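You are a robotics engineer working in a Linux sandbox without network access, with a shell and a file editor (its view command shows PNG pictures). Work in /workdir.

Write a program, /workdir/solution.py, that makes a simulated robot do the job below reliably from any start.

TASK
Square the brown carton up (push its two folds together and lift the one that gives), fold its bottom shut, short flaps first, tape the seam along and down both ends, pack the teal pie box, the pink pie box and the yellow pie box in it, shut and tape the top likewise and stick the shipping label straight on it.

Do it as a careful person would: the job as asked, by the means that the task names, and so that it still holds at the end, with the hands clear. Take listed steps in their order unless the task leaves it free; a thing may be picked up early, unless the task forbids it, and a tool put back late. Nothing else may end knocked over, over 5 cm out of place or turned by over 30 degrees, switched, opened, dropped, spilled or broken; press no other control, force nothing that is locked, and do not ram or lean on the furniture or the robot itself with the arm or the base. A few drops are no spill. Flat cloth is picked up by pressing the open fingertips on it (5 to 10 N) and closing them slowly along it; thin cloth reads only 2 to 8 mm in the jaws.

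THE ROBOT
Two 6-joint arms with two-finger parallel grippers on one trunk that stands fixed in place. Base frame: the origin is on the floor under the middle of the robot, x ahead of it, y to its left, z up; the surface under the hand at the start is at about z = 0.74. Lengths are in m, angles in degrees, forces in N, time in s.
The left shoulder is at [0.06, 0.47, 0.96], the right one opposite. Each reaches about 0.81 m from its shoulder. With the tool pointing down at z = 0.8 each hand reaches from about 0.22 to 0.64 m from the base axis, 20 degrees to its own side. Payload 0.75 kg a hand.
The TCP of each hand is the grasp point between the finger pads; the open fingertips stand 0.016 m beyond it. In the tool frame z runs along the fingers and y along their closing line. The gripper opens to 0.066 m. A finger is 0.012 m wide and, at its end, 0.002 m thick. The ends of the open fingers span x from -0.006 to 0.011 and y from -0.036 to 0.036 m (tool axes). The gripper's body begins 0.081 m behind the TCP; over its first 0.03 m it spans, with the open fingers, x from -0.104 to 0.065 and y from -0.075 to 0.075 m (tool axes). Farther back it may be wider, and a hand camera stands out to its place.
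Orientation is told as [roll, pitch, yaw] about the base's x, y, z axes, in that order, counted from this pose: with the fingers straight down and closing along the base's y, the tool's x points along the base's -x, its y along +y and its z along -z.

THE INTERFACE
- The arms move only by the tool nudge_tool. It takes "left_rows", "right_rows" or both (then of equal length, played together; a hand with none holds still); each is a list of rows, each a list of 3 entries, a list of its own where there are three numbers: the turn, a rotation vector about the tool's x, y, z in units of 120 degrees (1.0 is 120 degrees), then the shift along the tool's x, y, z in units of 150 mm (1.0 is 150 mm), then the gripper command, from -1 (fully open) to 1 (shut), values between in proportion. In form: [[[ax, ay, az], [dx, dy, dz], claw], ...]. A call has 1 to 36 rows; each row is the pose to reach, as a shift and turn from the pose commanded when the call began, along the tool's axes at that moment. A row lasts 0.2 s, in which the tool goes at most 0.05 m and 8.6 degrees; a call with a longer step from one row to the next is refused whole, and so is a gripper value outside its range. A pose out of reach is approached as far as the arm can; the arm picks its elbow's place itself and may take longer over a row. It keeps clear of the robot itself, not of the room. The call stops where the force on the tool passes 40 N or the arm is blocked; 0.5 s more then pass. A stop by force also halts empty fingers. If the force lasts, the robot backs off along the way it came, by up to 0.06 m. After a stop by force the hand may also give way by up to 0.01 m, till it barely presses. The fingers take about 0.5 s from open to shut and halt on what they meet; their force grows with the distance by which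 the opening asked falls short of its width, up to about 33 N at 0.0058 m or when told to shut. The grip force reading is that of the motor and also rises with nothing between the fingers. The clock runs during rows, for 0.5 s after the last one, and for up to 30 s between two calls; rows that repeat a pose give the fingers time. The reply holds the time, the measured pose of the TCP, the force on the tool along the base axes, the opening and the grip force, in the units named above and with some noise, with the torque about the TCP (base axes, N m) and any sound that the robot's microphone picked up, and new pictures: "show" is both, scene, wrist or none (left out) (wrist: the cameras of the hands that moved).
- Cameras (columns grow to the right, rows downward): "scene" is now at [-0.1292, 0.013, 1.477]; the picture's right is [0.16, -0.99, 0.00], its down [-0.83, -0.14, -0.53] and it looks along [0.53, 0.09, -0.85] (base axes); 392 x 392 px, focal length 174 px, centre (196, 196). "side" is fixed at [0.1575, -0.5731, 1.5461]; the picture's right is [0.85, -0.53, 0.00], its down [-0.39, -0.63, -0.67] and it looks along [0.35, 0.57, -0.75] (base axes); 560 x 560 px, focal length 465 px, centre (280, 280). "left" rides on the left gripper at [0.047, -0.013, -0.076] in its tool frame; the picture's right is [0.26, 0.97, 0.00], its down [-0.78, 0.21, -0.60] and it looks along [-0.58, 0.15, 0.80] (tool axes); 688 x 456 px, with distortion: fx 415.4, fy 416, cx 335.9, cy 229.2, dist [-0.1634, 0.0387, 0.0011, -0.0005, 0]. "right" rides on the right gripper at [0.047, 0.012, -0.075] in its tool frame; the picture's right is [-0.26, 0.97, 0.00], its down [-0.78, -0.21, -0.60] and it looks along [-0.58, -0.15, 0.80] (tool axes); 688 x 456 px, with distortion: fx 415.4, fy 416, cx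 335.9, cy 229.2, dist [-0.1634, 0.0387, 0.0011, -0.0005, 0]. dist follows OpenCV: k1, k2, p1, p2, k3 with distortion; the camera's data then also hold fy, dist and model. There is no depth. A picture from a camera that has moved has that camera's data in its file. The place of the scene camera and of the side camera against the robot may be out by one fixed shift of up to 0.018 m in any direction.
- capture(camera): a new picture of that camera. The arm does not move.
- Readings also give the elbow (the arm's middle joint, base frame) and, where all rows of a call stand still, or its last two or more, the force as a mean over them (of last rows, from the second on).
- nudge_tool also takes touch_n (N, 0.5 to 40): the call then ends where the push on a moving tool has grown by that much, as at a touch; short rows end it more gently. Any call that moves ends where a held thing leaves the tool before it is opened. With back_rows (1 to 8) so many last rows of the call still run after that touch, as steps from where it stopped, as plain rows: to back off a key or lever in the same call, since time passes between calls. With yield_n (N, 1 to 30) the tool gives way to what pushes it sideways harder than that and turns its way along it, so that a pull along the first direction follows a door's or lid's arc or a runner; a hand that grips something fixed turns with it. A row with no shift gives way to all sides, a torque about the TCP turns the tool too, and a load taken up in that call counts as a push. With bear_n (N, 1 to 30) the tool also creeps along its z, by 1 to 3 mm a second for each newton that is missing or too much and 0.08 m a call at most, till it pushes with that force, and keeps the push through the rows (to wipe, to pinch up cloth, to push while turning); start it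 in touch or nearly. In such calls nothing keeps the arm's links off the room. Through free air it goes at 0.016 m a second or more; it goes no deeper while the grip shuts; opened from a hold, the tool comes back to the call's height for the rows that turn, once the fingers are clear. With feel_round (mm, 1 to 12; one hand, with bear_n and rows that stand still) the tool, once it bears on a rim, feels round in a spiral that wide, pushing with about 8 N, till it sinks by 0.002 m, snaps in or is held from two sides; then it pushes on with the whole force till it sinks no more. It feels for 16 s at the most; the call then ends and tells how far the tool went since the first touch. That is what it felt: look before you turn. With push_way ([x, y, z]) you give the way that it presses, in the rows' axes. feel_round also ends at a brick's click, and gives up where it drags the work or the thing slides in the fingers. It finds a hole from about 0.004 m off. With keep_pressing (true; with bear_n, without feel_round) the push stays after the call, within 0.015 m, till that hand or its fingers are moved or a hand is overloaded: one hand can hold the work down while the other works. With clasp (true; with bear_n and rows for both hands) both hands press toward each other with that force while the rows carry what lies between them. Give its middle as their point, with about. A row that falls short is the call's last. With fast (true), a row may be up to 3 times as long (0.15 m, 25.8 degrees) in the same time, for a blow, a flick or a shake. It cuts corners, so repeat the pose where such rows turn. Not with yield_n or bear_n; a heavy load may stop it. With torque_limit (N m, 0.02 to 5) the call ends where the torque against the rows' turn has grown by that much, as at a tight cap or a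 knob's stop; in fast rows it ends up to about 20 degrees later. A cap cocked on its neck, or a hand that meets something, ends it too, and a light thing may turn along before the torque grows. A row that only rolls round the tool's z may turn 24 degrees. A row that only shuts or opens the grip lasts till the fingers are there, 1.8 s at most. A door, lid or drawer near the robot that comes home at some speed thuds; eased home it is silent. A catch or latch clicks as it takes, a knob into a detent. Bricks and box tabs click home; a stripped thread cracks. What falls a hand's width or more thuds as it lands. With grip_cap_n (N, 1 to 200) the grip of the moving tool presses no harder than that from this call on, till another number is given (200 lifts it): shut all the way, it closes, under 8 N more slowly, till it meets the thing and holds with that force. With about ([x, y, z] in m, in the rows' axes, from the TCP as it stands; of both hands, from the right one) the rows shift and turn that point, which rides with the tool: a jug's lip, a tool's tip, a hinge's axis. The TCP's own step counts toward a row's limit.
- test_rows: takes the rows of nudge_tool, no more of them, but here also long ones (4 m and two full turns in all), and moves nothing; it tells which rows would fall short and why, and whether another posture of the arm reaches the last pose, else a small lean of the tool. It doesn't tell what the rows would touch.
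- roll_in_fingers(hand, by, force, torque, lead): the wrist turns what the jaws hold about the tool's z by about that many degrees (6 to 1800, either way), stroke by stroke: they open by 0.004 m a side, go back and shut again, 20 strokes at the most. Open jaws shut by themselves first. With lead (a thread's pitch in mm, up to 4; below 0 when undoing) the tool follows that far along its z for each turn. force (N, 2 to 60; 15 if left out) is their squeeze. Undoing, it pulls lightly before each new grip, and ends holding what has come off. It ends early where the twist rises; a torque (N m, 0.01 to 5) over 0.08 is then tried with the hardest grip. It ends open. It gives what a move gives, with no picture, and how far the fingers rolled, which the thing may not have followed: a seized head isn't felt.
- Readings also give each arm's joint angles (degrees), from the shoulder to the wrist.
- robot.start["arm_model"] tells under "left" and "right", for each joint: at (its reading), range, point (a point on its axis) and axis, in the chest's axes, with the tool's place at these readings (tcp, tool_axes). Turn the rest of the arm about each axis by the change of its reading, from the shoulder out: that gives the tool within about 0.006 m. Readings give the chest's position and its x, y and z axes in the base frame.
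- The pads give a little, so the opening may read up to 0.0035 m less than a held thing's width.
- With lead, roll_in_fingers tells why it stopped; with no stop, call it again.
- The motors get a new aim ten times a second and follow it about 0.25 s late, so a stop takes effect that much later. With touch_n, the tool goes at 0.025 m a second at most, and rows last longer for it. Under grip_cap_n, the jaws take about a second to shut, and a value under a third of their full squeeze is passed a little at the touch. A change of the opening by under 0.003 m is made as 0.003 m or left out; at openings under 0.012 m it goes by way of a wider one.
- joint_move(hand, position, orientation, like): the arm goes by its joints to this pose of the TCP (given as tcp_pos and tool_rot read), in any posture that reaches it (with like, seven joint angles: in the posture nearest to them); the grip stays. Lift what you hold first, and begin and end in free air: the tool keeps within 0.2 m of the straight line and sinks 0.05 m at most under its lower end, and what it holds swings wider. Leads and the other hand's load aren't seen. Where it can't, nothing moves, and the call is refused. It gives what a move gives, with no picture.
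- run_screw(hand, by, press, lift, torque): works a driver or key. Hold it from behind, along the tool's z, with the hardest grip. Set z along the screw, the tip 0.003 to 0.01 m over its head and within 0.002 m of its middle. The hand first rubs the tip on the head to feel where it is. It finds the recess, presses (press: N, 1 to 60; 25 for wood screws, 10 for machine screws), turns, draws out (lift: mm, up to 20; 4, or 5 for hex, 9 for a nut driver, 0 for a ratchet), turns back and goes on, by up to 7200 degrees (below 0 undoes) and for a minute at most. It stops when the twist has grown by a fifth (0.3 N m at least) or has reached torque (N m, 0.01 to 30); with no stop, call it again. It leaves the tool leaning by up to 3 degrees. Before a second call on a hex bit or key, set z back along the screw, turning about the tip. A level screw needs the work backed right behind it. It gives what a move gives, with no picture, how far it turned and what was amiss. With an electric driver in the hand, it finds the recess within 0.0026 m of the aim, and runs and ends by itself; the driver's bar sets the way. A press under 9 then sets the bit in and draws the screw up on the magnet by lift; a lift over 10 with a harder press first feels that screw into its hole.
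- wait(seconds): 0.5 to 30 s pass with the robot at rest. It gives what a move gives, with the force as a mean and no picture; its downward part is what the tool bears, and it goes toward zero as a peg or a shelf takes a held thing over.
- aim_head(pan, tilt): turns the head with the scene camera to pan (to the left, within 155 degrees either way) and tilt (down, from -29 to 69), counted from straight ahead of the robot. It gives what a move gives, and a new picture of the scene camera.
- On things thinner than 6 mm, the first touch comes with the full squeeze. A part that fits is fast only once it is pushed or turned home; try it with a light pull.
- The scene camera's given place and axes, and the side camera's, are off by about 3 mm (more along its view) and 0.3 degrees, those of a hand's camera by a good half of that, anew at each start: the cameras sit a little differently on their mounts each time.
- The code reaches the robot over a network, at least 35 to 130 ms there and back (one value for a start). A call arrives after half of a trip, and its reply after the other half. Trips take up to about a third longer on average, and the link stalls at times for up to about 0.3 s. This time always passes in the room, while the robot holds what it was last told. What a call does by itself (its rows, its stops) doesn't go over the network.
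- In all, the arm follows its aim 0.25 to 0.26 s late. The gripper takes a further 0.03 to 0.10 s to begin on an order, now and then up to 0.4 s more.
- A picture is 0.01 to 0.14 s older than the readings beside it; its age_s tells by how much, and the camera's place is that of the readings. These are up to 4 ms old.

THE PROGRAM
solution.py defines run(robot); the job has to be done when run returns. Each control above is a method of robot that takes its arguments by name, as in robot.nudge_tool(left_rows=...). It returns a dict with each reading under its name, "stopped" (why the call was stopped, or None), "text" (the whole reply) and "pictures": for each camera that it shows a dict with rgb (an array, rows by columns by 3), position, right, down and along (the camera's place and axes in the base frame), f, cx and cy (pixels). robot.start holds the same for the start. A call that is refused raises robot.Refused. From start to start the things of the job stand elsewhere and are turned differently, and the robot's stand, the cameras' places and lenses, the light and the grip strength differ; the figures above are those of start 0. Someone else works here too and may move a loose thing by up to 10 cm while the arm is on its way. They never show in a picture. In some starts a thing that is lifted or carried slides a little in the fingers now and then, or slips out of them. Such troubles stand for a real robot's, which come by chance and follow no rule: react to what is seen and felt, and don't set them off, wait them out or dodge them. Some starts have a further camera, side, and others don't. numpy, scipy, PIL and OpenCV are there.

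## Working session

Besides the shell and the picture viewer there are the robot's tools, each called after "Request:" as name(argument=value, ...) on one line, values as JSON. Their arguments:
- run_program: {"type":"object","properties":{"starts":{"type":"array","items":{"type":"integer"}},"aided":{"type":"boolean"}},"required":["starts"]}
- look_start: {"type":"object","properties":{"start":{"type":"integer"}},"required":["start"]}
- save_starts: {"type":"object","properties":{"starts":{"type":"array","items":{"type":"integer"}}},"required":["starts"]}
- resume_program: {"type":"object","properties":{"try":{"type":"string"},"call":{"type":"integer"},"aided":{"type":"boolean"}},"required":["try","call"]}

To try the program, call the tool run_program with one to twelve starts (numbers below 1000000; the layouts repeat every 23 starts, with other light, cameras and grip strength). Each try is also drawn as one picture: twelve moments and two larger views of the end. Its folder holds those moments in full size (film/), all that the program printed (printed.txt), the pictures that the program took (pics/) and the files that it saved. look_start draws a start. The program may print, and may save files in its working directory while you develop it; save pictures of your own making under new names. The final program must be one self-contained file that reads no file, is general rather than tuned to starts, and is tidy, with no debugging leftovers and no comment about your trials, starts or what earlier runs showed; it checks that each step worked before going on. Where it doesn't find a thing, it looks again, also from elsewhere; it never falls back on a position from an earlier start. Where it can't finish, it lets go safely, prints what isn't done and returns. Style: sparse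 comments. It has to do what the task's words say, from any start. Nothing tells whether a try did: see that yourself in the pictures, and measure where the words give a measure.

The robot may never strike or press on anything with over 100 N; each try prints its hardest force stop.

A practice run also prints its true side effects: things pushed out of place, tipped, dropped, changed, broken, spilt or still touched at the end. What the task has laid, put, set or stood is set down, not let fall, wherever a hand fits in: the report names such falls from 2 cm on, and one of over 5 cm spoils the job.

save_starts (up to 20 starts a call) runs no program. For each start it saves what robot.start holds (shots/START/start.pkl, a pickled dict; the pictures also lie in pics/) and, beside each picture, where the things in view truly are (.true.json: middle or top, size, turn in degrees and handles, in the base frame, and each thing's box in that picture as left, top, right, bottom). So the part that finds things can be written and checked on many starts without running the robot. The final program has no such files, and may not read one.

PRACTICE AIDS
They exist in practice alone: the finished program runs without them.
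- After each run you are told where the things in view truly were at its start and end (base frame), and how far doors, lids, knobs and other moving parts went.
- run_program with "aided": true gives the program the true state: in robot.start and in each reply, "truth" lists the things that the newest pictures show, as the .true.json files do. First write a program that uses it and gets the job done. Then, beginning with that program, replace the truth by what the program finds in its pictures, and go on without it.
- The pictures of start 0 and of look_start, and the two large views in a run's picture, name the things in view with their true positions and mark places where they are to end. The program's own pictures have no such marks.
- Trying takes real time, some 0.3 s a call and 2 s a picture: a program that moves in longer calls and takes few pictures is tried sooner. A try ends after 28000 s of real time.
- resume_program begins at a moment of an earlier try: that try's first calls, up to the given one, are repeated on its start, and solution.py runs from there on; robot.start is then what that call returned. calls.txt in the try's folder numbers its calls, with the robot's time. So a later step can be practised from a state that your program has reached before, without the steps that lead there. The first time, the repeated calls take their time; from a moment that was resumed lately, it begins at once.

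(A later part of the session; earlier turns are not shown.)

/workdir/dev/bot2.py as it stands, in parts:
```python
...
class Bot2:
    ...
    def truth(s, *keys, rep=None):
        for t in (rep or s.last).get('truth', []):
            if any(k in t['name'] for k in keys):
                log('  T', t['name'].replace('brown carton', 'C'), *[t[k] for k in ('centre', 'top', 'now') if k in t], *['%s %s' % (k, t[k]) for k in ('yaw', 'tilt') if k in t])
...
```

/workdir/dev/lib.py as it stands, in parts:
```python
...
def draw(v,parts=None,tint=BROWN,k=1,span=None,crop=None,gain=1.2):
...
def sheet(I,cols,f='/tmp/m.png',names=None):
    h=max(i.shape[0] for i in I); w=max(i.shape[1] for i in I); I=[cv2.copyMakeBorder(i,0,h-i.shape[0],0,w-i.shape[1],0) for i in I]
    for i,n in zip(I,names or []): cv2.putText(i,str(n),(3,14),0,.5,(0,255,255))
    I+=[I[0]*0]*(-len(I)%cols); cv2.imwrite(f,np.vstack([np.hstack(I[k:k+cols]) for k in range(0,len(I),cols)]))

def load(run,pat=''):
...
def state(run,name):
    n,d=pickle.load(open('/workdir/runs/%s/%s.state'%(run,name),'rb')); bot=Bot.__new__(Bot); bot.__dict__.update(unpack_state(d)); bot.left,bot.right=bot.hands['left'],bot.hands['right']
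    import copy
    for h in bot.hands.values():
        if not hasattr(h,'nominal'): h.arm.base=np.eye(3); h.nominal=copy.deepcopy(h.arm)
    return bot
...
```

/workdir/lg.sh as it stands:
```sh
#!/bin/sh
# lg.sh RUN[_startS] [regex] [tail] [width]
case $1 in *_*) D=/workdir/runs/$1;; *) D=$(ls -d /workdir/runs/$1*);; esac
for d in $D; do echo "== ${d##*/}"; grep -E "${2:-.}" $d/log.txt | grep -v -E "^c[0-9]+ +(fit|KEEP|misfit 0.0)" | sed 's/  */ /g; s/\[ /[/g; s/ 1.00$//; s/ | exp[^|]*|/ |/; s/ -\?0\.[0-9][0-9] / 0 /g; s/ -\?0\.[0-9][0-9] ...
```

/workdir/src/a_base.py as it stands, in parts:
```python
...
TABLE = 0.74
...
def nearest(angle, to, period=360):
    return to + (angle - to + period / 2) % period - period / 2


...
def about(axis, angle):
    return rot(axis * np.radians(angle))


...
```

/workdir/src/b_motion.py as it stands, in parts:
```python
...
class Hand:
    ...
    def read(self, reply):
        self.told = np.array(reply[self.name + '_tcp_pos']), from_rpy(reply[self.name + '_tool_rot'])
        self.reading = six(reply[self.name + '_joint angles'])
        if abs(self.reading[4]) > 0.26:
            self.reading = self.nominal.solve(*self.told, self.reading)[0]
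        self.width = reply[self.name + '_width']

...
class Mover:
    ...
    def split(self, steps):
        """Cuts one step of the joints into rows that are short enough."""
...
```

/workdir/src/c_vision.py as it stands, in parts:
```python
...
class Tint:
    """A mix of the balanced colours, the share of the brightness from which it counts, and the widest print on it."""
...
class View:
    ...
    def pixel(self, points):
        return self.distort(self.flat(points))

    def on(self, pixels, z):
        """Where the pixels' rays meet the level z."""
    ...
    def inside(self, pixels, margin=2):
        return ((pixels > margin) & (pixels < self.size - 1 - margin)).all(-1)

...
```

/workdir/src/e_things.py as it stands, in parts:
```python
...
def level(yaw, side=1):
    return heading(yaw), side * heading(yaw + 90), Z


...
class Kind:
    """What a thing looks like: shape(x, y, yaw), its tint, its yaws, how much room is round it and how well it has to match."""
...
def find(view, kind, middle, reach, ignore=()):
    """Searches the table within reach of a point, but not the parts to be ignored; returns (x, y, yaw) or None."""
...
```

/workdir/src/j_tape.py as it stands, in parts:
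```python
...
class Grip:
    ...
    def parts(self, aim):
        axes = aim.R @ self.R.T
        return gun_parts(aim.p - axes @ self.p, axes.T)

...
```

Request:
run_program(starts=[22,4,10,16], aided=true)

```text
start 22: the program ran to its end; ended at 673 s after 384 calls; force stops 0; side effects: tool tray was pushed out of place; picture: runs/086_start22/film.png
truly, at the start (base frame, m): brown carton middle [0.465, -0.065, 0.742], turned -90.0 degrees; pie box middle [0.43, 0.125, 0.762], turned 0.0 degrees; brown carton inside top [0.42, -0.065, 0.818], turned -90.0 degrees; pie box middle [0.43, 0.205, 0.762], turned 0.0 degrees; pie box middle [0.43, 0.285, 0.762], turned 0.0 degrees; shipping label middle [0.62, 0.16, 0.815], turned -90.0 degrees; order tray middle [0.43, 0.205, 0.745], turned -90.0 degrees; brown carton left bottom flap middle [0.38, -0.035, 0.748], turned to 0.0 degrees (shut 90.0, open 0.0); brown carton front bottom flap middle [0.376, -0.065, 0.742], turned to 0.0 degrees (shut 90.0, open 0.0); brown carton back bottom flap middle [0.376, -0.215, 0.751], turned to 0.0 degrees (shut 90.0, open 0.0); brown carton left wall middle [0.465, -0.035, 0.748], turned to 2.0 degrees (shut 90.0, open 0.0); brown carton right bottom flap middle [0.38, -0.245, 0.744], turned to -0.0 degrees (shut 90.0, open 0.0); brown carton back wall middle [0.465, -0.215, 0.751], turned to 178.0 degrees (shut 90.0, open 0.0); brown carton right wall middle [0.465, -0.245, 0.744], turned to 2.0 degrees (shut 90.0, open 0.0); label feeder middle [0.646, 0.16, 0.777], turned -90.0 degrees; brown carton left top flap middle [0.55, -0.035, 0.748], turned to 0.0 degrees (shut 90.0, open 0.0)
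truly, at the end (base frame, m): brown carton middle [0.352, -0.183, 0.866], turned -31.0 degrees; pie box middle [0.43, 0.125, 0.762], turned 0.0 degrees; brown carton inside top [0.392, -0.118, 0.911], turned -31.0 degrees; pie box middle [0.43, 0.205, 0.762], turned 0.0 degrees; pie box middle [0.43, 0.285, 0.762], turned 0.0 degrees; shipping label middle [0.62, 0.16, 0.815], turned -90.0 degrees; brown carton back bottom flap middle [0.421, -0.081, 0.94], turned to 52.9 degrees (shut 90.0, open 0.0); brown carton left bottom flap middle [0.335, -0.085, 0.914], turned to 88.8 degrees (shut 90.0, open 0.0); red tape gun middle [0.561, -0.427, 0.777], turned -65.0 degrees; brown carton front bottom flap middle [0.368, -0.157, 0.94], turned to 53.0 degrees (shut 90.0, open 0.0); brown carton left wall middle [0.303, -0.064, 0.866], turned to 87.5 degrees (shut 90.0, open 0.0); tool tray middle [0.555, -0.512, 0.745], turned -95.0 degrees; brown carton back wall middle [0.437, -0.055, 0.866], turned to 92.5 degrees (shut 90.0, open 0.0); brown carton right bottom flap middle [0.454, -0.154, 0.914], turned to 88.7 degrees (shut 90.0, open 0.0); brown carton right wall middle [0.486, -0.175, 0.866], turned to 87.5 degrees (shut 90.0, open 0.0); brown carton left top flap middle [0.303, -0.064, 0.782], turned to 0.0 degrees (shut 90.0, open 0.0)
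truly, parts that move: brown carton left bottom flap turns from 90 (shut) to 0 (open) degrees: 0 at the start, 0 to 125.5 on the way, 88.8 at the end; brown carton front bottom flap turns from 90 (shut) to 0 (open) degrees: 0 at the start, -1.3 to 90.3 on the way, 53 at the end; brown carton back bottom flap turns from 90 (shut) to 0 (open) degrees: 0 at the start, -1.6 to 90.3 on the way, 52.9 at the end; brown carton left wall turns from 90 (shut) to 0 (open) degrees: 2 at the start, 2 to 124.4 on the way, 87.5 at the end; brown carton right bottom flap turns from 90 (shut) to 0 (open) degrees: -0 at the start, -0 to 108.5 on the way, 88.7 at the end; brown carton back wall turns from 90 (shut) to 0 (open) degrees: 178 at the start, 55.6 to 178 on the way, 92.5 at the end; brown carton right wall turns from 90 (shut) to 0 (open) degrees: 2 at the start, 2 to 124.4 on the way, 87.5 at the end; brown carton left top flap turns from 90 (shut) to 0 (open) degrees: 0 at the start, 0 to 0 on the way, 0 at the end
Trouble: dropped.
Trouble: a move was refused: it found no way there; nothing moved.
Trouble: dropped.
Trouble: a move was stopped: stopped in row 6 (right hand): the held thing left the tool; the commanded pose is now the measured one.
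Trouble: a move was stopped: stopped in row 13 (right hand): the held thing left the tool; the commanded pose is now the measured one.

start 4: the program ran to its end; ended at 538 s after 338 calls; force stops 0; side effects: none; picture: runs/086_start4/film.png
truly, at the start (base frame, m): brown carton middle [0.461, -0.075, 0.742], turned -87.0 degrees; pie box middle [0.454, 0.265, 0.762], turned 175.0 degrees; brown carton inside top [0.417, -0.078, 0.818], turned -87.0 degrees; pie box middle [0.447, 0.185, 0.762], turned 175.0 degrees; pie box middle [0.441, 0.106, 0.762], turned 175.0 degrees; shipping label middle [0.625, 0.059, 0.815], turned -72.0 degrees; brown carton left bottom flap middle [0.375, -0.05, 0.748], turned to 0.0 degrees (shut 90.0, open 0.0); order tray middle [0.447, 0.185, 0.745], turned 85.0 degrees; brown carton front bottom flap middle [0.373, -0.081, 0.742], turned to 0.0 degrees (shut 90.0, open 0.0); brown carton back bottom flap middle [0.381, -0.23, 0.751], turned to 0.0 degrees (shut 90.0, open 0.0); brown carton left wall middle [0.459, -0.045, 0.748], turned to 2.0 degrees (shut 90.0, open 0.0); brown carton right bottom flap middle [0.387, -0.26, 0.744], turned to -0.0 degrees (shut 90.0, open 0.0); brown carton back wall middle [0.47, -0.225, 0.751], turned to 178.0 degrees (shut 90.0, open 0.0); brown carton left top flap middle [0.544, -0.04, 0.748], turned to 0.0 degrees (shut 90.0, open 0.0); brown carton right wall middle [0.472, -0.255, 0.744], turned to 2.0 degrees (shut 90.0, open 0.0); brown carton front top flap middle [0.55, -0.07, 0.742], turned to 0.0 degrees (shut 90.0, open 0.0)
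truly, at the end (base frame, m): brown carton middle [0.351, -0.185, 0.866], turned -31.0 degrees; pie box middle [0.454, 0.265, 0.762], turned 175.0 degrees; brown carton inside top [0.391, -0.119, 0.911], turned -31.0 degrees; pie box middle [0.447, 0.185, 0.762], turned 175.0 degrees; pie box middle [0.441, 0.11, 0.762], turned 179.0 degrees; shipping label middle [0.625, 0.059, 0.815], turned -72.0 degrees; brown carton right bottom flap middle [0.453, -0.156, 0.914], turned to 88.8 degrees (shut 90.0, open 0.0); brown carton right wall middle [0.485, -0.177, 0.866], turned to 87.5 degrees (shut 90.0, open 0.0); brown carton front bottom flap middle [0.367, -0.159, 0.94], turned to 53.0 degrees (shut 90.0, open 0.0); brown carton back bottom flap middle [0.421, -0.083, 0.94], turned to 52.9 degrees (shut 90.0, open 0.0); brown carton left bottom flap middle [0.335, -0.087, 0.914], turned to 88.8 degrees (shut 90.0, open 0.0); brown carton right top flap middle [0.485, -0.177, 0.782], turned to -0.0 degrees (shut 90.0, open 0.0); brown carton back wall middle [0.437, -0.057, 0.866], turned to 92.5 degrees (shut 90.0, open 0.0); brown carton left wall middle [0.303, -0.065, 0.866], turned to 87.5 degrees (shut 90.0, open 0.0); red tape gun middle [0.597, -0.329, 0.767], turned -127.0 degrees; brown carton front top flap middle [0.352, -0.184, 0.778], turned to 1.2 degrees (shut 90.0, open 0.0)
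truly, parts that move: brown carton left bottom flap turns from 90 (shut) to 0 (open) degrees: 0 at the start, 0 to 127.7 on the way, 88.8 at the end; brown carton front bottom flap turns from 90 (shut) to 0 (open) degrees: 0 at the start, -0.3 to 90.3 on the way, 53 at the end; brown carton back bottom flap turns from 90 (shut) to 0 (open) degrees: 0 at the start, -1.6 to 90.3 on the way, 52.9 at the end; brown carton left wall turns from 90 (shut) to 0 (open) degrees: 2 at the start, 2 to 123.9 on the way, 87.5 at the end; brown carton right bottom flap turns from 90 (shut) to 0 (open) degrees: -0 at the start, -0 to 108.8 on the way, 88.8 at the end; brown carton back wall turns from 90 (shut) to 0 (open) degrees: 178 at the start, 56.1 to 178 on the way, 92.5 at the end; brown carton left top flap turns from 90 (shut) to 0 (open) degrees: 0 at the start, 0 to 5 on the way, 4.9 at the end; brown carton right wall turns from 90 (shut) to 0 (open) degrees: 2 at the start, 2 to 123.9 on the way, 87.5 at the end
Trouble: dropped.
Trouble: the right hand cannot reach its place.
Trouble: the right hand cannot reach its place.
Trouble: the fallen tape gun was not found.
Trouble: the right hand cannot reach its place.

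start 10: the program ran to its end; ended at 647 s after 381 calls; force stops 1, the hardest at 47 N; side effects: tool tray was pushed out of place; picture: runs/086_start10/film.png
truly, at the start (base frame, m): brown carton middle [0.374, -0.115, 0.742], turned -76.0 degrees; pie box middle [0.364, 0.15, 0.762], turned -26.0 degrees; brown carton inside top [0.331, -0.126, 0.818], turned -76.0 degrees; pie box middle [0.4, 0.222, 0.762], turned -26.0 degrees; pie box middle [0.435, 0.294, 0.762], turned -26.0 degrees; shipping label middle [0.609, 0.12, 0.815], turned -102.0 degrees; brown carton left bottom flap middle [0.285, -0.106, 0.748], turned to 0.0 degrees (shut 90.0, open 0.0); brown carton front bottom flap middle [0.288, -0.137, 0.742], turned to 0.0 degrees (shut 90.0, open 0.0); brown carton left wall middle [0.367, -0.086, 0.748], turned to 2.0 degrees (shut 90.0, open 0.0); brown carton left top flap middle [0.449, -0.065, 0.748], turned to 0.0 degrees (shut 90.0, open 0.0); order tray middle [0.4, 0.222, 0.745], turned -116.0 degrees; brown carton front top flap middle [0.46, -0.093, 0.742], turned to 0.0 degrees (shut 90.0, open 0.0); brown carton back bottom flap middle [0.325, -0.282, 0.751], turned to 0.0 degrees (shut 90.0, open 0.0); brown carton back wall middle [0.411, -0.26, 0.751], turned to 178.0 degrees (shut 90.0, open 0.0); brown carton right bottom flap middle [0.336, -0.31, 0.744], turned to -0.0 degrees (shut 90.0, open 0.0); brown carton right wall middle [0.419, -0.289, 0.744], turned to 2.0 degrees (shut 90.0, open 0.0)
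truly, at the end (base frame, m): brown carton middle [0.351, -0.18, 0.866], turned -31.0 degrees; pie box middle [0.364, 0.15, 0.762], turned -26.0 degrees; brown carton inside top [0.391, -0.114, 0.911], turned -31.0 degrees; pie box middle [0.4, 0.222, 0.762], turned -26.0 degrees; pie box middle [0.435, 0.294, 0.762], turned -26.0 degrees; shipping label middle [0.609, 0.12, 0.815], turned -102.0 degrees; red tape gun middle [0.525, -0.376, 0.789], turned -75.0 degrees; brown carton right top flap middle [0.485, -0.17, 0.782], turned to -0.0 degrees (shut 90.0, open 0.0); brown carton right wall middle [0.485, -0.17, 0.866], turned to 87.5 degrees (shut 90.0, open 0.0); brown carton right bottom flap middle [0.453, -0.149, 0.914], turned to 88.8 degrees (shut 90.0, open 0.0); brown carton front top flap middle [0.352, -0.179, 0.778], turned to 1.6 degrees (shut 90.0, open 0.0); brown carton front bottom flap middle [0.367, -0.154, 0.94], turned to 53.0 degrees (shut 90.0, open 0.0); brown carton back bottom flap middle [0.42, -0.077, 0.94], turned to 52.9 degrees (shut 90.0, open 0.0); leaflet middle [0.755, -0.198, 0.873], turned -82.0 degrees; brown carton left bottom flap middle [0.333, -0.082, 0.914], turned to 88.8 degrees (shut 90.0, open 0.0); brown carton back top flap middle [0.435, -0.051, 0.778], turned to 0.1 degrees (shut 90.0, open 0.0)
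truly, parts that move: brown carton left bottom flap turns from 90 (shut) to 0 (open) degrees: 0 at the start, 0 to 125.3 on the way, 88.8 at the end; brown carton front bottom flap turns from 90 (shut) to 0 (open) degrees: 0 at the start, -0.9 to 90.3 on the way, 53 at the end; brown carton left wall turns from 90 (shut) to 0 (open) degrees: 2 at the start, 2 to 123.6 on the way, 87.5 at the end; brown carton left top flap turns from 90 (shut) to 0 (open) degrees: 0 at the start, 0 to 1.3 on the way, 1.2 at the end; brown carton front top flap turns from 90 (shut) to 0 (open) degrees: 0 at the start, -6.1 to 4.5 on the way, 1.6 at the end; brown carton back bottom flap turns from 90 (shut) to 0 (open) degrees: 0 at the start, -1.6 to 90.3 on the way, 52.9 at the end; brown carton back wall turns from 90 (shut) to 0 (open) degrees: 178 at the start, 56.4 to 178 on the way, 92.5 at the end; brown carton right bottom flap turns from 90 (shut) to 0 (open) degrees: -0 at the start, -0 to 107.3 on the way, 88.8 at the end
Trouble: dropped.
Trouble: a move was stopped: stopped in row 7 (right hand): the held thing left the tool; the commanded pose is now the measured one.
Trouble: a hand met something on its way.
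Trouble: a hand met something on its way.
Trouble: a move was stopped: stopped in row 7 (right hand): the force on the tool passed its limit at 47 N (the readings are from after the stop); the commanded pose is now the measured one.

start 16: the program ran to its end; ended at 570 s after 335 calls; force stops 0; side effects: order gun is still touched; picture: runs/086_start16/film.png
truly, at the start (base frame, m): brown carton middle [0.477, -0.13, 0.742], turned -89.0 degrees; pie box middle [0.314, 0.187, 0.762], turned -101.0 degrees; brown carton inside top [0.433, -0.13, 0.818], turned -89.0 degrees; pie box middle [0.392, 0.172, 0.762], turned -101.0 degrees; pie box middle [0.471, 0.158, 0.762], turned -101.0 degrees; shipping label middle [0.607, 0.113, 0.815], turned -108.0 degrees; order tray middle [0.392, 0.172, 0.745], turned 169.0 degrees; brown carton left bottom flap middle [0.392, -0.101, 0.748], turned to 0.0 degrees (shut 90.0, open 0.0); brown carton front bottom flap middle [0.389, -0.131, 0.742], turned to 0.0 degrees (shut 90.0, open 0.0); label feeder middle [0.632, 0.105, 0.777], turned -108.0 degrees; brown carton back bottom flap middle [0.39, -0.281, 0.751], turned to 0.0 degrees (shut 90.0, open 0.0); brown carton left wall middle [0.477, -0.1, 0.748], turned to 2.0 degrees (shut 90.0, open 0.0); brown carton back wall middle [0.479, -0.28, 0.751], turned to 178.0 degrees (shut 90.0, open 0.0); brown carton left top flap middle [0.562, -0.099, 0.748], turned to 0.0 degrees (shut 90.0, open 0.0); brown carton front top flap middle [0.566, -0.129, 0.742], turned to 0.0 degrees (shut 90.0, open 0.0)
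truly, at the end (base frame, m): brown carton middle [0.359, -0.184, 0.866], turned -31.0 degrees; pie box middle [0.314, 0.187, 0.762], turned -101.0 degrees; pie box middle [0.392, 0.172, 0.762], turned -101.0 degrees; pie box middle [0.471, 0.158, 0.762], turned -101.0 degrees; shipping label middle [0.607, 0.114, 0.815], turned -108.0 degrees; brown carton right top flap middle [0.493, -0.175, 0.782], turned to -0.0 degrees (shut 90.0, open 0.0); red tape gun middle [0.57, -0.345, 0.789], turned -95.0 degrees; leaflet middle [0.757, -0.229, 0.873], turned -91.0 degrees; brown carton right bottom flap middle [0.461, -0.154, 0.914], turned to 88.7 degrees (shut 90.0, open 0.0); brown carton front top flap middle [0.36, -0.183, 0.778], turned to 1.7 degrees (shut 90.0, open 0.0); brown carton back top flap middle [0.443, -0.056, 0.778], turned to 0.9 degrees (shut 90.0, open 0.0); brown carton back wall middle [0.443, -0.055, 0.866], turned to 92.3 degrees (shut 90.0, open 0.0); brown carton back bottom flap middle [0.427, -0.081, 0.94], turned to 52.9 degrees (shut 90.0, open 0.0); brown carton left bottom flap middle [0.341, -0.085, 0.914], turned to 88.7 degrees (shut 90.0, open 0.0); brown carton front bottom flap middle [0.375, -0.158, 0.94], turned to 52.8 degrees (shut 90.0, open 0.0); brown carton left wall middle [0.31, -0.065, 0.866], turned to 87.7 degrees (shut 90.0, open 0.0)
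truly, parts that move: brown carton left bottom flap turns from 90 (shut) to 0 (open) degrees: 0 at the start, 0 to 126.1 on the way, 88.7 at the end; brown carton front bottom flap turns from 90 (shut) to 0 (open) degrees: 0 at the start, -0.7 to 90.3 on the way, 52.8 at the end; brown carton back bottom flap turns from 90 (shut) to 0 (open) degrees: 0 at the start, -1.6 to 90.3 on the way, 52.9 at the end; brown carton left wall turns from 90 (shut) to 0 (open) degrees: 2 at the start, 2 to 125.8 on the way, 87.7 at the end; brown carton back wall turns from 90 (shut) to 0 (open) degrees: 178 at the start, 54.2 to 178 on the way, 92.3 at the end; brown carton left top flap turns from 90 (shut) to 0 (open) degrees: 0 at the start, 0 to 9.8 on the way, 1.2 at the end; brown carton front top flap turns from 90 (shut) to 0 (open) degrees: 0 at the start, -6.2 to 2.6 on the way, 1.7 at the end; brown carton back top flap turns from 90 (shut) to 0 (open) degrees: 0 at the start, -4 to 4.3 on the way, 0.9 at the end
Trouble: a hand met something on its way.
Trouble: dropped.
Trouble: the fallen tape gun was not found.
Trouble: a move was stopped: stopped in row 9 (right hand): the held thing left the tool; the commanded pose is now the measured one.
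Trouble: the fingers missed the handle of the fallen tape gun.
```

```bash
cd /workdir && ./lg.sh 086 'DROP|FALLEN|RECOV|TROUBLE|fallen|REFUS' 24 210
```

```text
== 086_start10
c295 find fallen tape gun 407 -656 101 m0.64 | err None
c296 FALLEN (array([0.4069, -0.656 , 0.773 ]), np.float64(101.20759736542192), -1) | true [0.404 -0.5452 0.772 ] 101.68891537019765 {'tilt': 177}
c309 find fallen tape gun 451 -573 -2 m0.44 | err None
c311 find fallen tape gun 449 -573 -2 m0.36 | err None
c312 FALLEN (array([0.4493, -0.5734, 0.773 ]), np.float64(-1.662995070047087), 1) | true [0.537 -0.5529 0.774 ] -0.31108462980235174 {'tilt': 1}
c317 TROUBLE recover a move was stopped: row 7 (right hand): the held thing left the tool[2592, 1933, 1912, 2586, 1094]
c328 find fallen tape gun None m0.61 | err None
c330 find fallen tape gun None m0.35 | err None
c332 find fallen tape gun 487 -309 120 m0.50 | err None
c334 find fallen tape gun 494 -304 118 m0.52 | err None
c335 FALLEN (array([0.4942, -0.3041, 0.773 ]), np.float64(298.4461063871919), 1) | true [0.5189 -0.3868 0.789 ] -69.31108462980235 {'tilt': 90}
c337 TROUBLE recover a hand met something on its way [2592, 1933, 1905]
c349 find fallen tape gun None m0.61 | err None
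c351 find fallen tape gun None m0.43 | err None
c353 find fallen tape gun 491 -307 119 m0.50 | err None
c355 find fallen tape gun 499 -303 117 m0.52 | err None
c356 FALLEN (array([0.4992, -0.3025, 0.773 ]), np.float64(296.71202418821986), 1) | true [0.5209 -0.3859 0.789 ] -71.31108462980235 {'tilt': 90}
c358 TROUBLE recover a hand met something on its way [2592, 1933, 1905]
c370 find fallen tape gun None m0.44 | err None
c372 find fallen tape gun None m0.43 | err None
c374 find fallen tape gun 496 -305 118 m0.50 | err None
c376 find fallen tape gun 495 -305 112 m0.52 | err None
c377 FALLEN (array([0.4946, -0.3053, 0.773 ]), np.float64(292.2676918083991), 1) | true [0.5229 -0.3849 0.789 ] -72.31108462980235 {'tilt': 90}
c379 TROUBLE recover a move was stopped: row 7 (right hand): the force on the tool passed its limit at 47 N (the reading [2592, 1933, 1904]
== 086_start16
c155 TROUBLE bottom_shorts a hand met something on its way [1632, 1579, 1343]
c272 DROP at 0 [0.496 -0.4596 0.993 ]
c273 GUN TROUBLE dropped
c273 TROUBLE shut_tape dropped [2042, 1967]
c285 find fallen tape gun None m0.65 | err None
c287 find fallen tape gun 601 -490 74 m0.54 | err None
c289 find fallen tape gun None m0.09 | err None
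c291 find fallen tape gun None m0.54 | err None
c291 TROUBLE recover the fallen tape gun was not found [2592, 1930, 2589, 1873, 1189]
c300 find fallen tape gun None m0.63 | err None
c302 find fallen tape gun None m0.52 | err None
c304 find fallen tape gun 466 -342 132 m0.34 | err None
c306 find fallen tape gun 463 -341 131 m0.42 | err None
c307 FALLEN (array([0.4632, -0.341 , 0.773 ]), np.float64(311.14857608713146), 1) | true [0.5287 -0.398 0.774 ] -50.23401955858091 {'tilt': 11}
c312 TROUBLE recover a move was stopped: row 9 (right hand): the held thing left the tool[2592, 1933, 1912, 2586, 1094]
c323 find fallen tape gun None m0.62 | err None
c325 find fallen tape gun None m0.14 | err None
c327 find fallen tape gun 579 -252 109 m0.46 | err None
c329 find fallen tape gun 580 -253 97 m0.44 | err None
c330 FALLEN (array([0.5805, -0.2531, 0.773 ]), np.float64(277.45916370830236), -1) | true [0.5659 -0.3422 0.789 ] -93.23401955858091 {'tilt': 90}
c333 TROUBLE recover the fingers missed the handle of the fallen tape gun [2592, 1933, 1907]
== 086_start22
c257 DROP at 0 [0.5514 -0.3579 1.0391]
c258 GUN TROUBLE dropped
c258 TROUBLE shut_tape dropped [2042, 1967]
c270 find fallen tape gun 394 -437 61 m0.64 | err None
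c272 find fallen tape gun 395 -436 62 m0.56 | err None
c273 FALLEN (array([0.3946, -0.4358, 0.773 ]), np.float64(61.69740893235238), -1) | true [0.4511 -0.3679 0.769 ] 61.356021154530765 {'tilt': 180}
c282 REFUSED joint_move it found no way there; nothing moved
c282 TROUBLE recover a move was refused: it found no way there; nothing moved [2592, 1933, 1912, 2586, 1096]
c284 GUN TROUBLE a move was refused: it found no way there; nothing moved
c338 DROP at 0 [0.5475 -0.4544 0.9521]
c339 GUN TROUBLE dropped
c339 TROUBLE shut_tape dropped [2042, 1967]
c351 find fallen tape gun None m0.92 | err None
c353 find fallen tape gun 486 -457 166 m0.62 | err None
c355 find fallen tape gun 484 -457 165 m0.84 | err None
c356 FALLEN (array([0.4844, -0.4568, 0.773 ]), np.float64(345.3494132812712), 1) | true [0.5726 -0.4601 0.773 ] -14.643978845469235 {'tilt': 1}
c361 TROUBLE recover a move was stopped: row 6 (right hand): the held thing left the tool[2592, 1933, 1912, 2586, 1094]
c372 find fallen tape gun None m0.07 | err None
c374 find fallen tape gun 514 -376 105 m0.47 | err None
c376 find fallen tape gun 511 -376 103 m0.86 | err None
c377 FALLEN (array([0.5112, -0.3757, 0.773 ]), np.float64(283.2428404638067), 1) | true [0.5436 -0.4583 0 ] -77.64397884546923 {'tilt': 0}
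c382 TROUBLE recover a move was stopped: row 13 (right hand): the held thing left the tool[2592, 1933, 1912, 2586, 1094]
== 086_start4
c280 find fallen tape gun 684 -234 54 m0.36 | err None
c282 find fallen tape gun 680 -240 54 m0.36 | err None
c283 FALLEN (array([0.6803, -0.2401, 0.773 ]), np.float64(234.2468057000043), -1) | true [0.6028 -0.3212 0.767 ] -126.06424165812817 {'tilt': 176}
c283 TROUBLE recover the right hand cannot reach its place [2592, 1933, 1903, 2586, 1075]
c292 find fallen tape gun None m0.00 | err None
c294 find fallen tape gun None m0.32 | err None
c296 find fallen tape gun None m0.34 | err None
c298 find fallen tape gun 685 -234 56 m0.40 | err None
c300 find fallen tape gun 680 -240 54 m0.40 | err None
c301 FALLEN (array([0.6804, 0 , 0.773 ]), np.float64(234.13550744810203), -1) | true [0.6028 -0.3212 0.767 ] -126.06424165812817 {'tilt': 176}
c301 TROUBLE recover the right hand cannot reach its place [2592, 1933, 1903, 2586, 1075]
c310 find fallen tape gun None m0.17 | err None
c312 find fallen tape gun None m0.32 | err None
c314 find fallen tape gun 556 -348 56 m0.34 | err None
c316 find fallen tape gun None m0.24 | err None
c318 find fallen tape gun None m0.30 | err None
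c318 TROUBLE recover the fallen tape gun was not found [2592, 1930, 2589, 1873, 1189]
c327 find fallen tape gun None m0.00 | err None
c329 find fallen tape gun None m0.33 | err None
c331 find fallen tape gun None m0.32 | err None
c333 find fallen tape gun 684 -233 56 m0.44 | err None
c335 find fallen tape gun 680 -240 55 m0.36 | err None
c336 FALLEN (array([0.6801, 0 , 0.773 ]), np.float64(54.5212096768029), 1) | true [0.6028 -0.3212 0.767 ] -126.06424165812817 {'tilt': 176}
c336 TROUBLE recover the right hand cannot reach its place [2592, 1933, 1903, 2586, 1075]
```

```bash
cd /workdir && for s in 22 4 10 16; do ls runs/086_start$s/pics | grep side | tr '\n' ' '; echo; done; cat > /tmp/side.py <<'EOF'
import sys,glob,cv2,numpy as np
run=sys.argv[1]; I=[];N=[]
for d in sorted(glob.glob('/workdir/runs/%s*'%run)):
    for f in sorted(glob.glob(d+'/pics/*side.png'))[1:][-int(sys.argv[2]):]:
        im=cv2.imread(f)[130:480,180:560]; cv2.putText(im,d.split('_')[-1]+' '+f.split('/')[-1][:4],(3,14),0,.5,(0,255,255)); I.append(im)
c=int(sys.argv[2]); I+=[I[0]*0]*(-len(I)%c)
cv2.imwrite('/tmp/m.png',np.vstack([np.hstack(I[k:k+c]) for k in range(0,len(I),c)]))
EOF
cp /tmp/side.py dev/side.py; python3 dev/side.py 086 5
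```

```text
000_side.json 000_side.png 294_side.json 294_side.png 319_side.json 319_side.png 376_side.json 376_side.png 398_side.json 398_side.png 419_side.json 419_side.png 
000_side.json 000_side.png 297_side.json 297_side.png 318_side.json 318_side.png 336_side.json 336_side.png 353_side.json 353_side.png 371_side.json 371_side.png 
000_side.json 000_side.png 300_side.json 300_side.png 355_side.json 355_side.png 375_side.json 375_side.png 396_side.json 396_side.png 417_side.json 417_side.png 
000_side.json 000_side.png 185_side.json 185_side.png 309_side.json 309_side.png 327_side.json 327_side.png 349_side.json 349_side.png 370_side.json 370_side.png 
```

View /tmp/m.png

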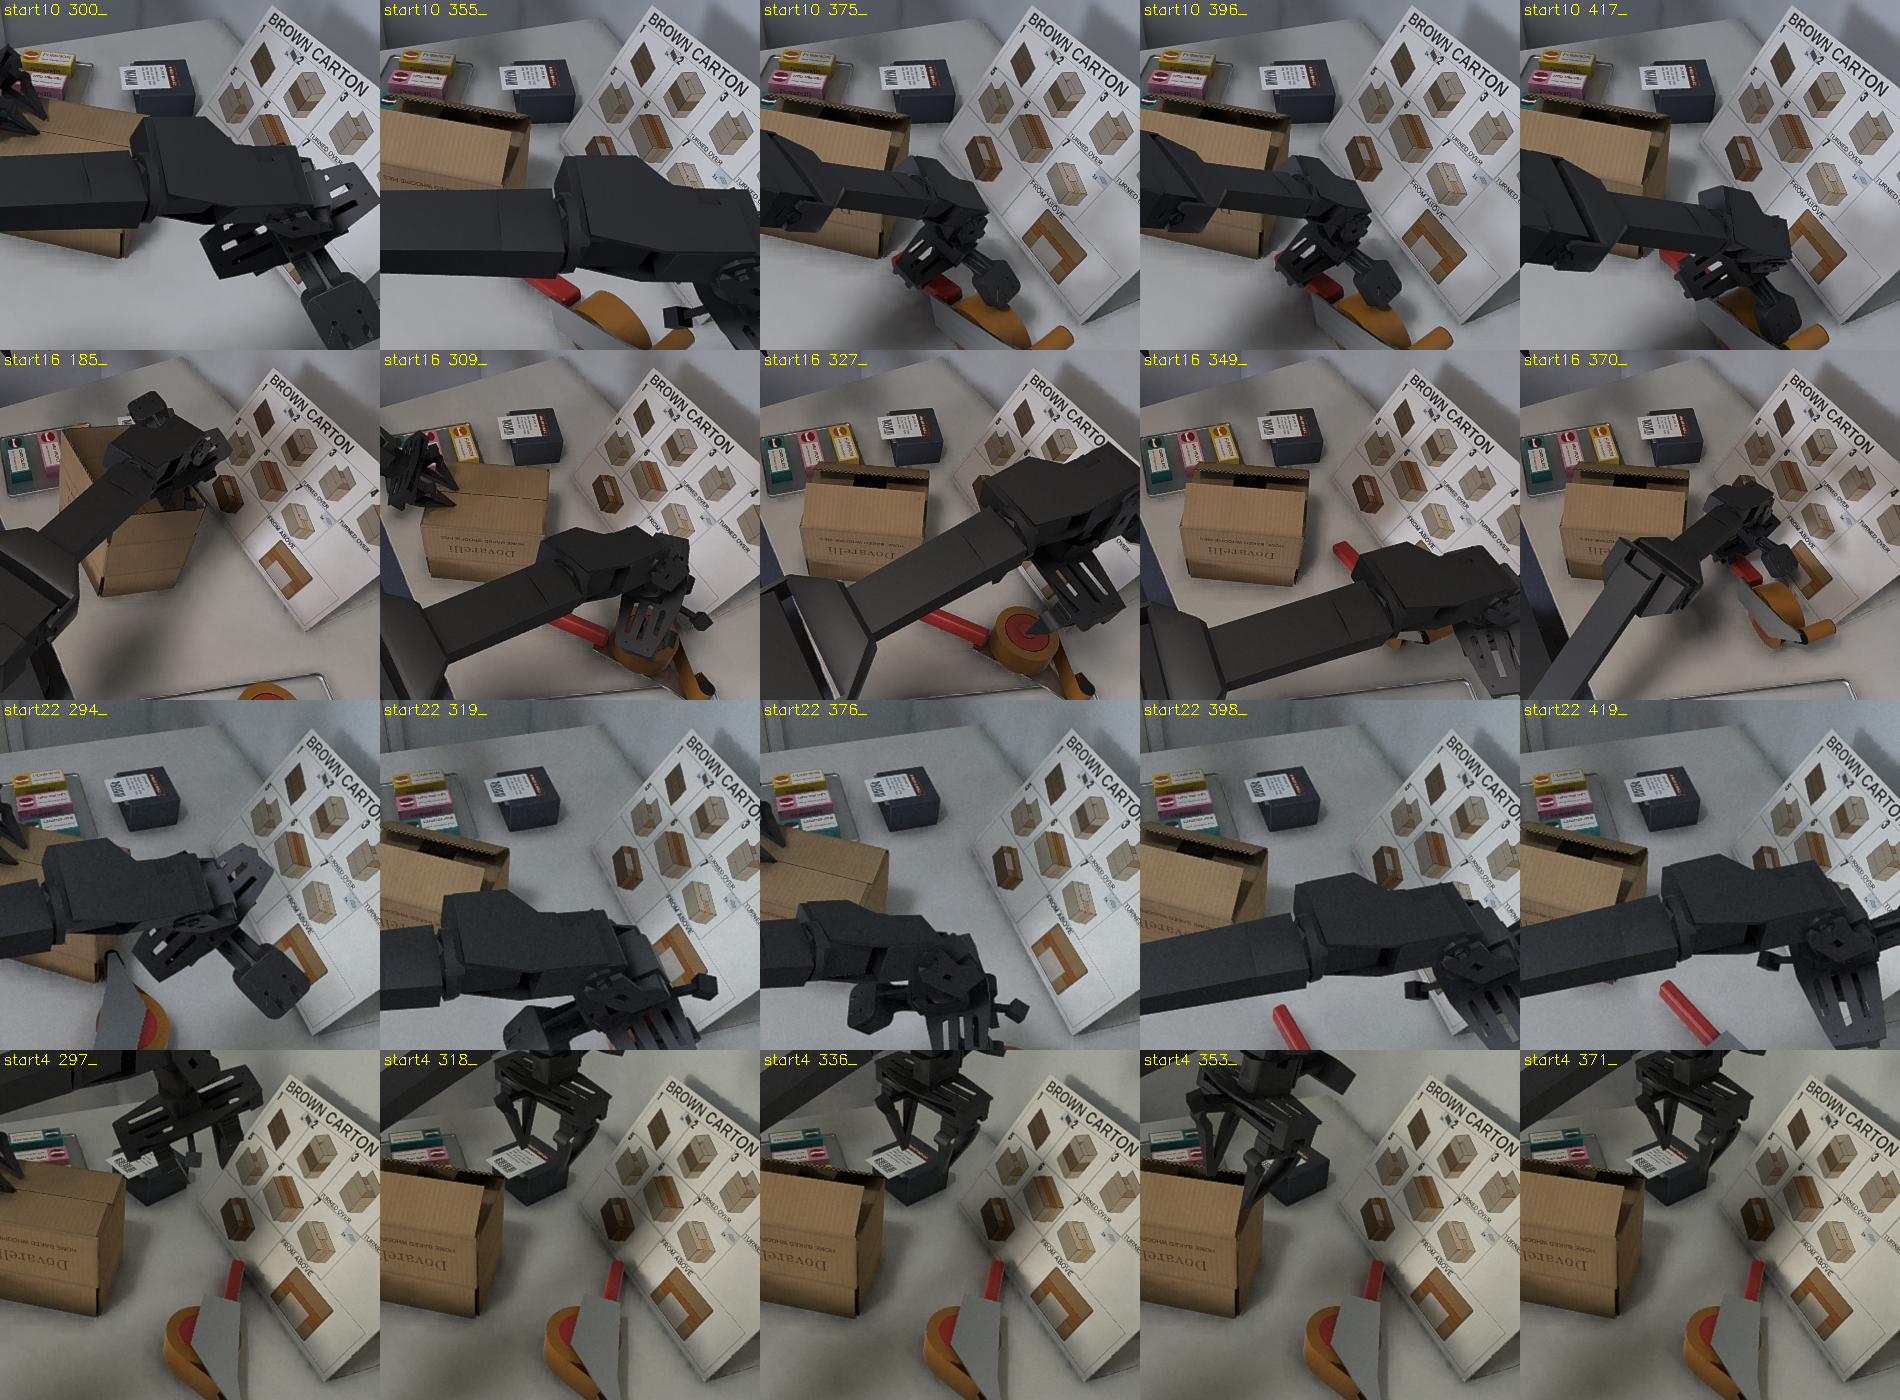

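```bash
cd /workdir
cat > /tmp/g6.py <<'EOF'
exec(open('/workdir/dev/lib.py').read())
K=Kind('h',lying_handle,Tint((1,-2,1),0.2),range(0,180,8))
I=[];N=[]
for s in (10,16,22,4):
    run='086_start%d'%s; b=state(run,'bring_to_work'); h=b.gun; print(s,'home middle',(np.r_[h[:2],0]+about(Z,h[2])@[-.1425,.05,0])[:2],h[2])
    for v in load(run,'recover_right'):
        t=v.truth.get('red tape gun'); 
        if v.R[2,2]>-0.9: continue
        c=v.on(v.middle,TABLE)
        r=find(v,K,c[:2],0.3,b.carton.parts())
        e=None
        if t:
            t=t[0]; sd=1 if t.get('tilt',0)<90 else -1; m=t['centre']+np.dot([-.087,-.017,0],level(t['yaw'],sd)); e=(v.pixel(m).round(), t.get('tilt',0), None if r is None else ((r[:2]-m[:2])*1e3).round(), None if r is None else round(nearest(r[2]-t['yaw'],0,180)))
        print(' ',v.file[:4],e if e else r)
        if t and r is None and v.inside(v.pixel(m),40): I.append(cv2.resize(draw(v),None,fx=.5,fy=.5)); N.append('%d %s'%(s,v.file[:4]))
if I: sheet(I[:8],4,names=N)
EOF
python3 /tmp/g6.py | sed 's/array//g'
```

```text
10 home middle [ 0.5008 -0.5429] 2.0753737362195066
  0278 None
  0280 (([215., 191.]), 177, None, None)
  0282 None
  0295 (([351., 141.]), 177, None, None)
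  0296 (([351., 142.]), 177, ([  2., -22.]), 0)
  0309 (([380., 241.]), 1, ([ 3., -4.]), -1)
  0311 (([338., 155.]), 1, None, None)
  0312 (([338., 155.]), 1, None, None)
  0328 None
  0330 (([556., 191.]), 90, None, None)
  0332 [  0.4868  -0.3092 120.3233]
  0349 None
  0351 (([560., 194.]), 90, None, None)
  0353 [  0.4914  -0.307  118.9246]
  0370 None
  0372 (([559., 199.]), 90, None, None)
  0374 [  0.4955  -0.3052 118.0503]
16 home middle [ 0.4466 -0.5341] -16.007353524956454
  0285 None
  0287 (([505., 155.]), 11, None, None)
  0300 None
  0302 (([506., 157.]), 11, None, None)
  0304 [  0.4658  -0.3424 131.9729]
  0306 (([338., 150.]), 11, ([3., 1.]), 1)
  0307 (([337., 150.]), 11, ([3., 1.]), 1)
  0323 None
  0325 (([608., 249.]), 90, None, None)
  0327 [  0.5796  -0.2506 106.3079]
22 home middle [ 0.5013 -0.4679] 0.39484128775939703
  0270 None
  0272 (([339., 154.]), 180, ([ 0., -1.]), 1)
  0273 (([339., 153.]), 180, ([-0., -1.]), 1)
  0351 None
  0353 (([401., 207.]), 1, ([ 2., -2.]), 1)
  0355 (([338., 151.]), 1, ([ 0., -2.]), 0)
  0356 (([338., 151.]), 1, ([ 0., -2.]), 0)
  0372 None
  0374 (([481., 210.]), 0, ([6., 1.]), 3)
4 home middle [ 0.4622 -0.501 ] -19.150916089546136
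  0274 None
  0276 None
  0278 [ 0.6866 -0.2254 57.7394]
  0292 None
  0294 None
  0296 [ 0.6858 -0.2255 58.4531]
  0310 None
  0312 None
  0314 [ 0.6864 -0.2252 58.3317]
  0318 (([402., 317.]), 176, ([17., 28.]), 2)
  0327 None
  0329 None
  0331 None
```

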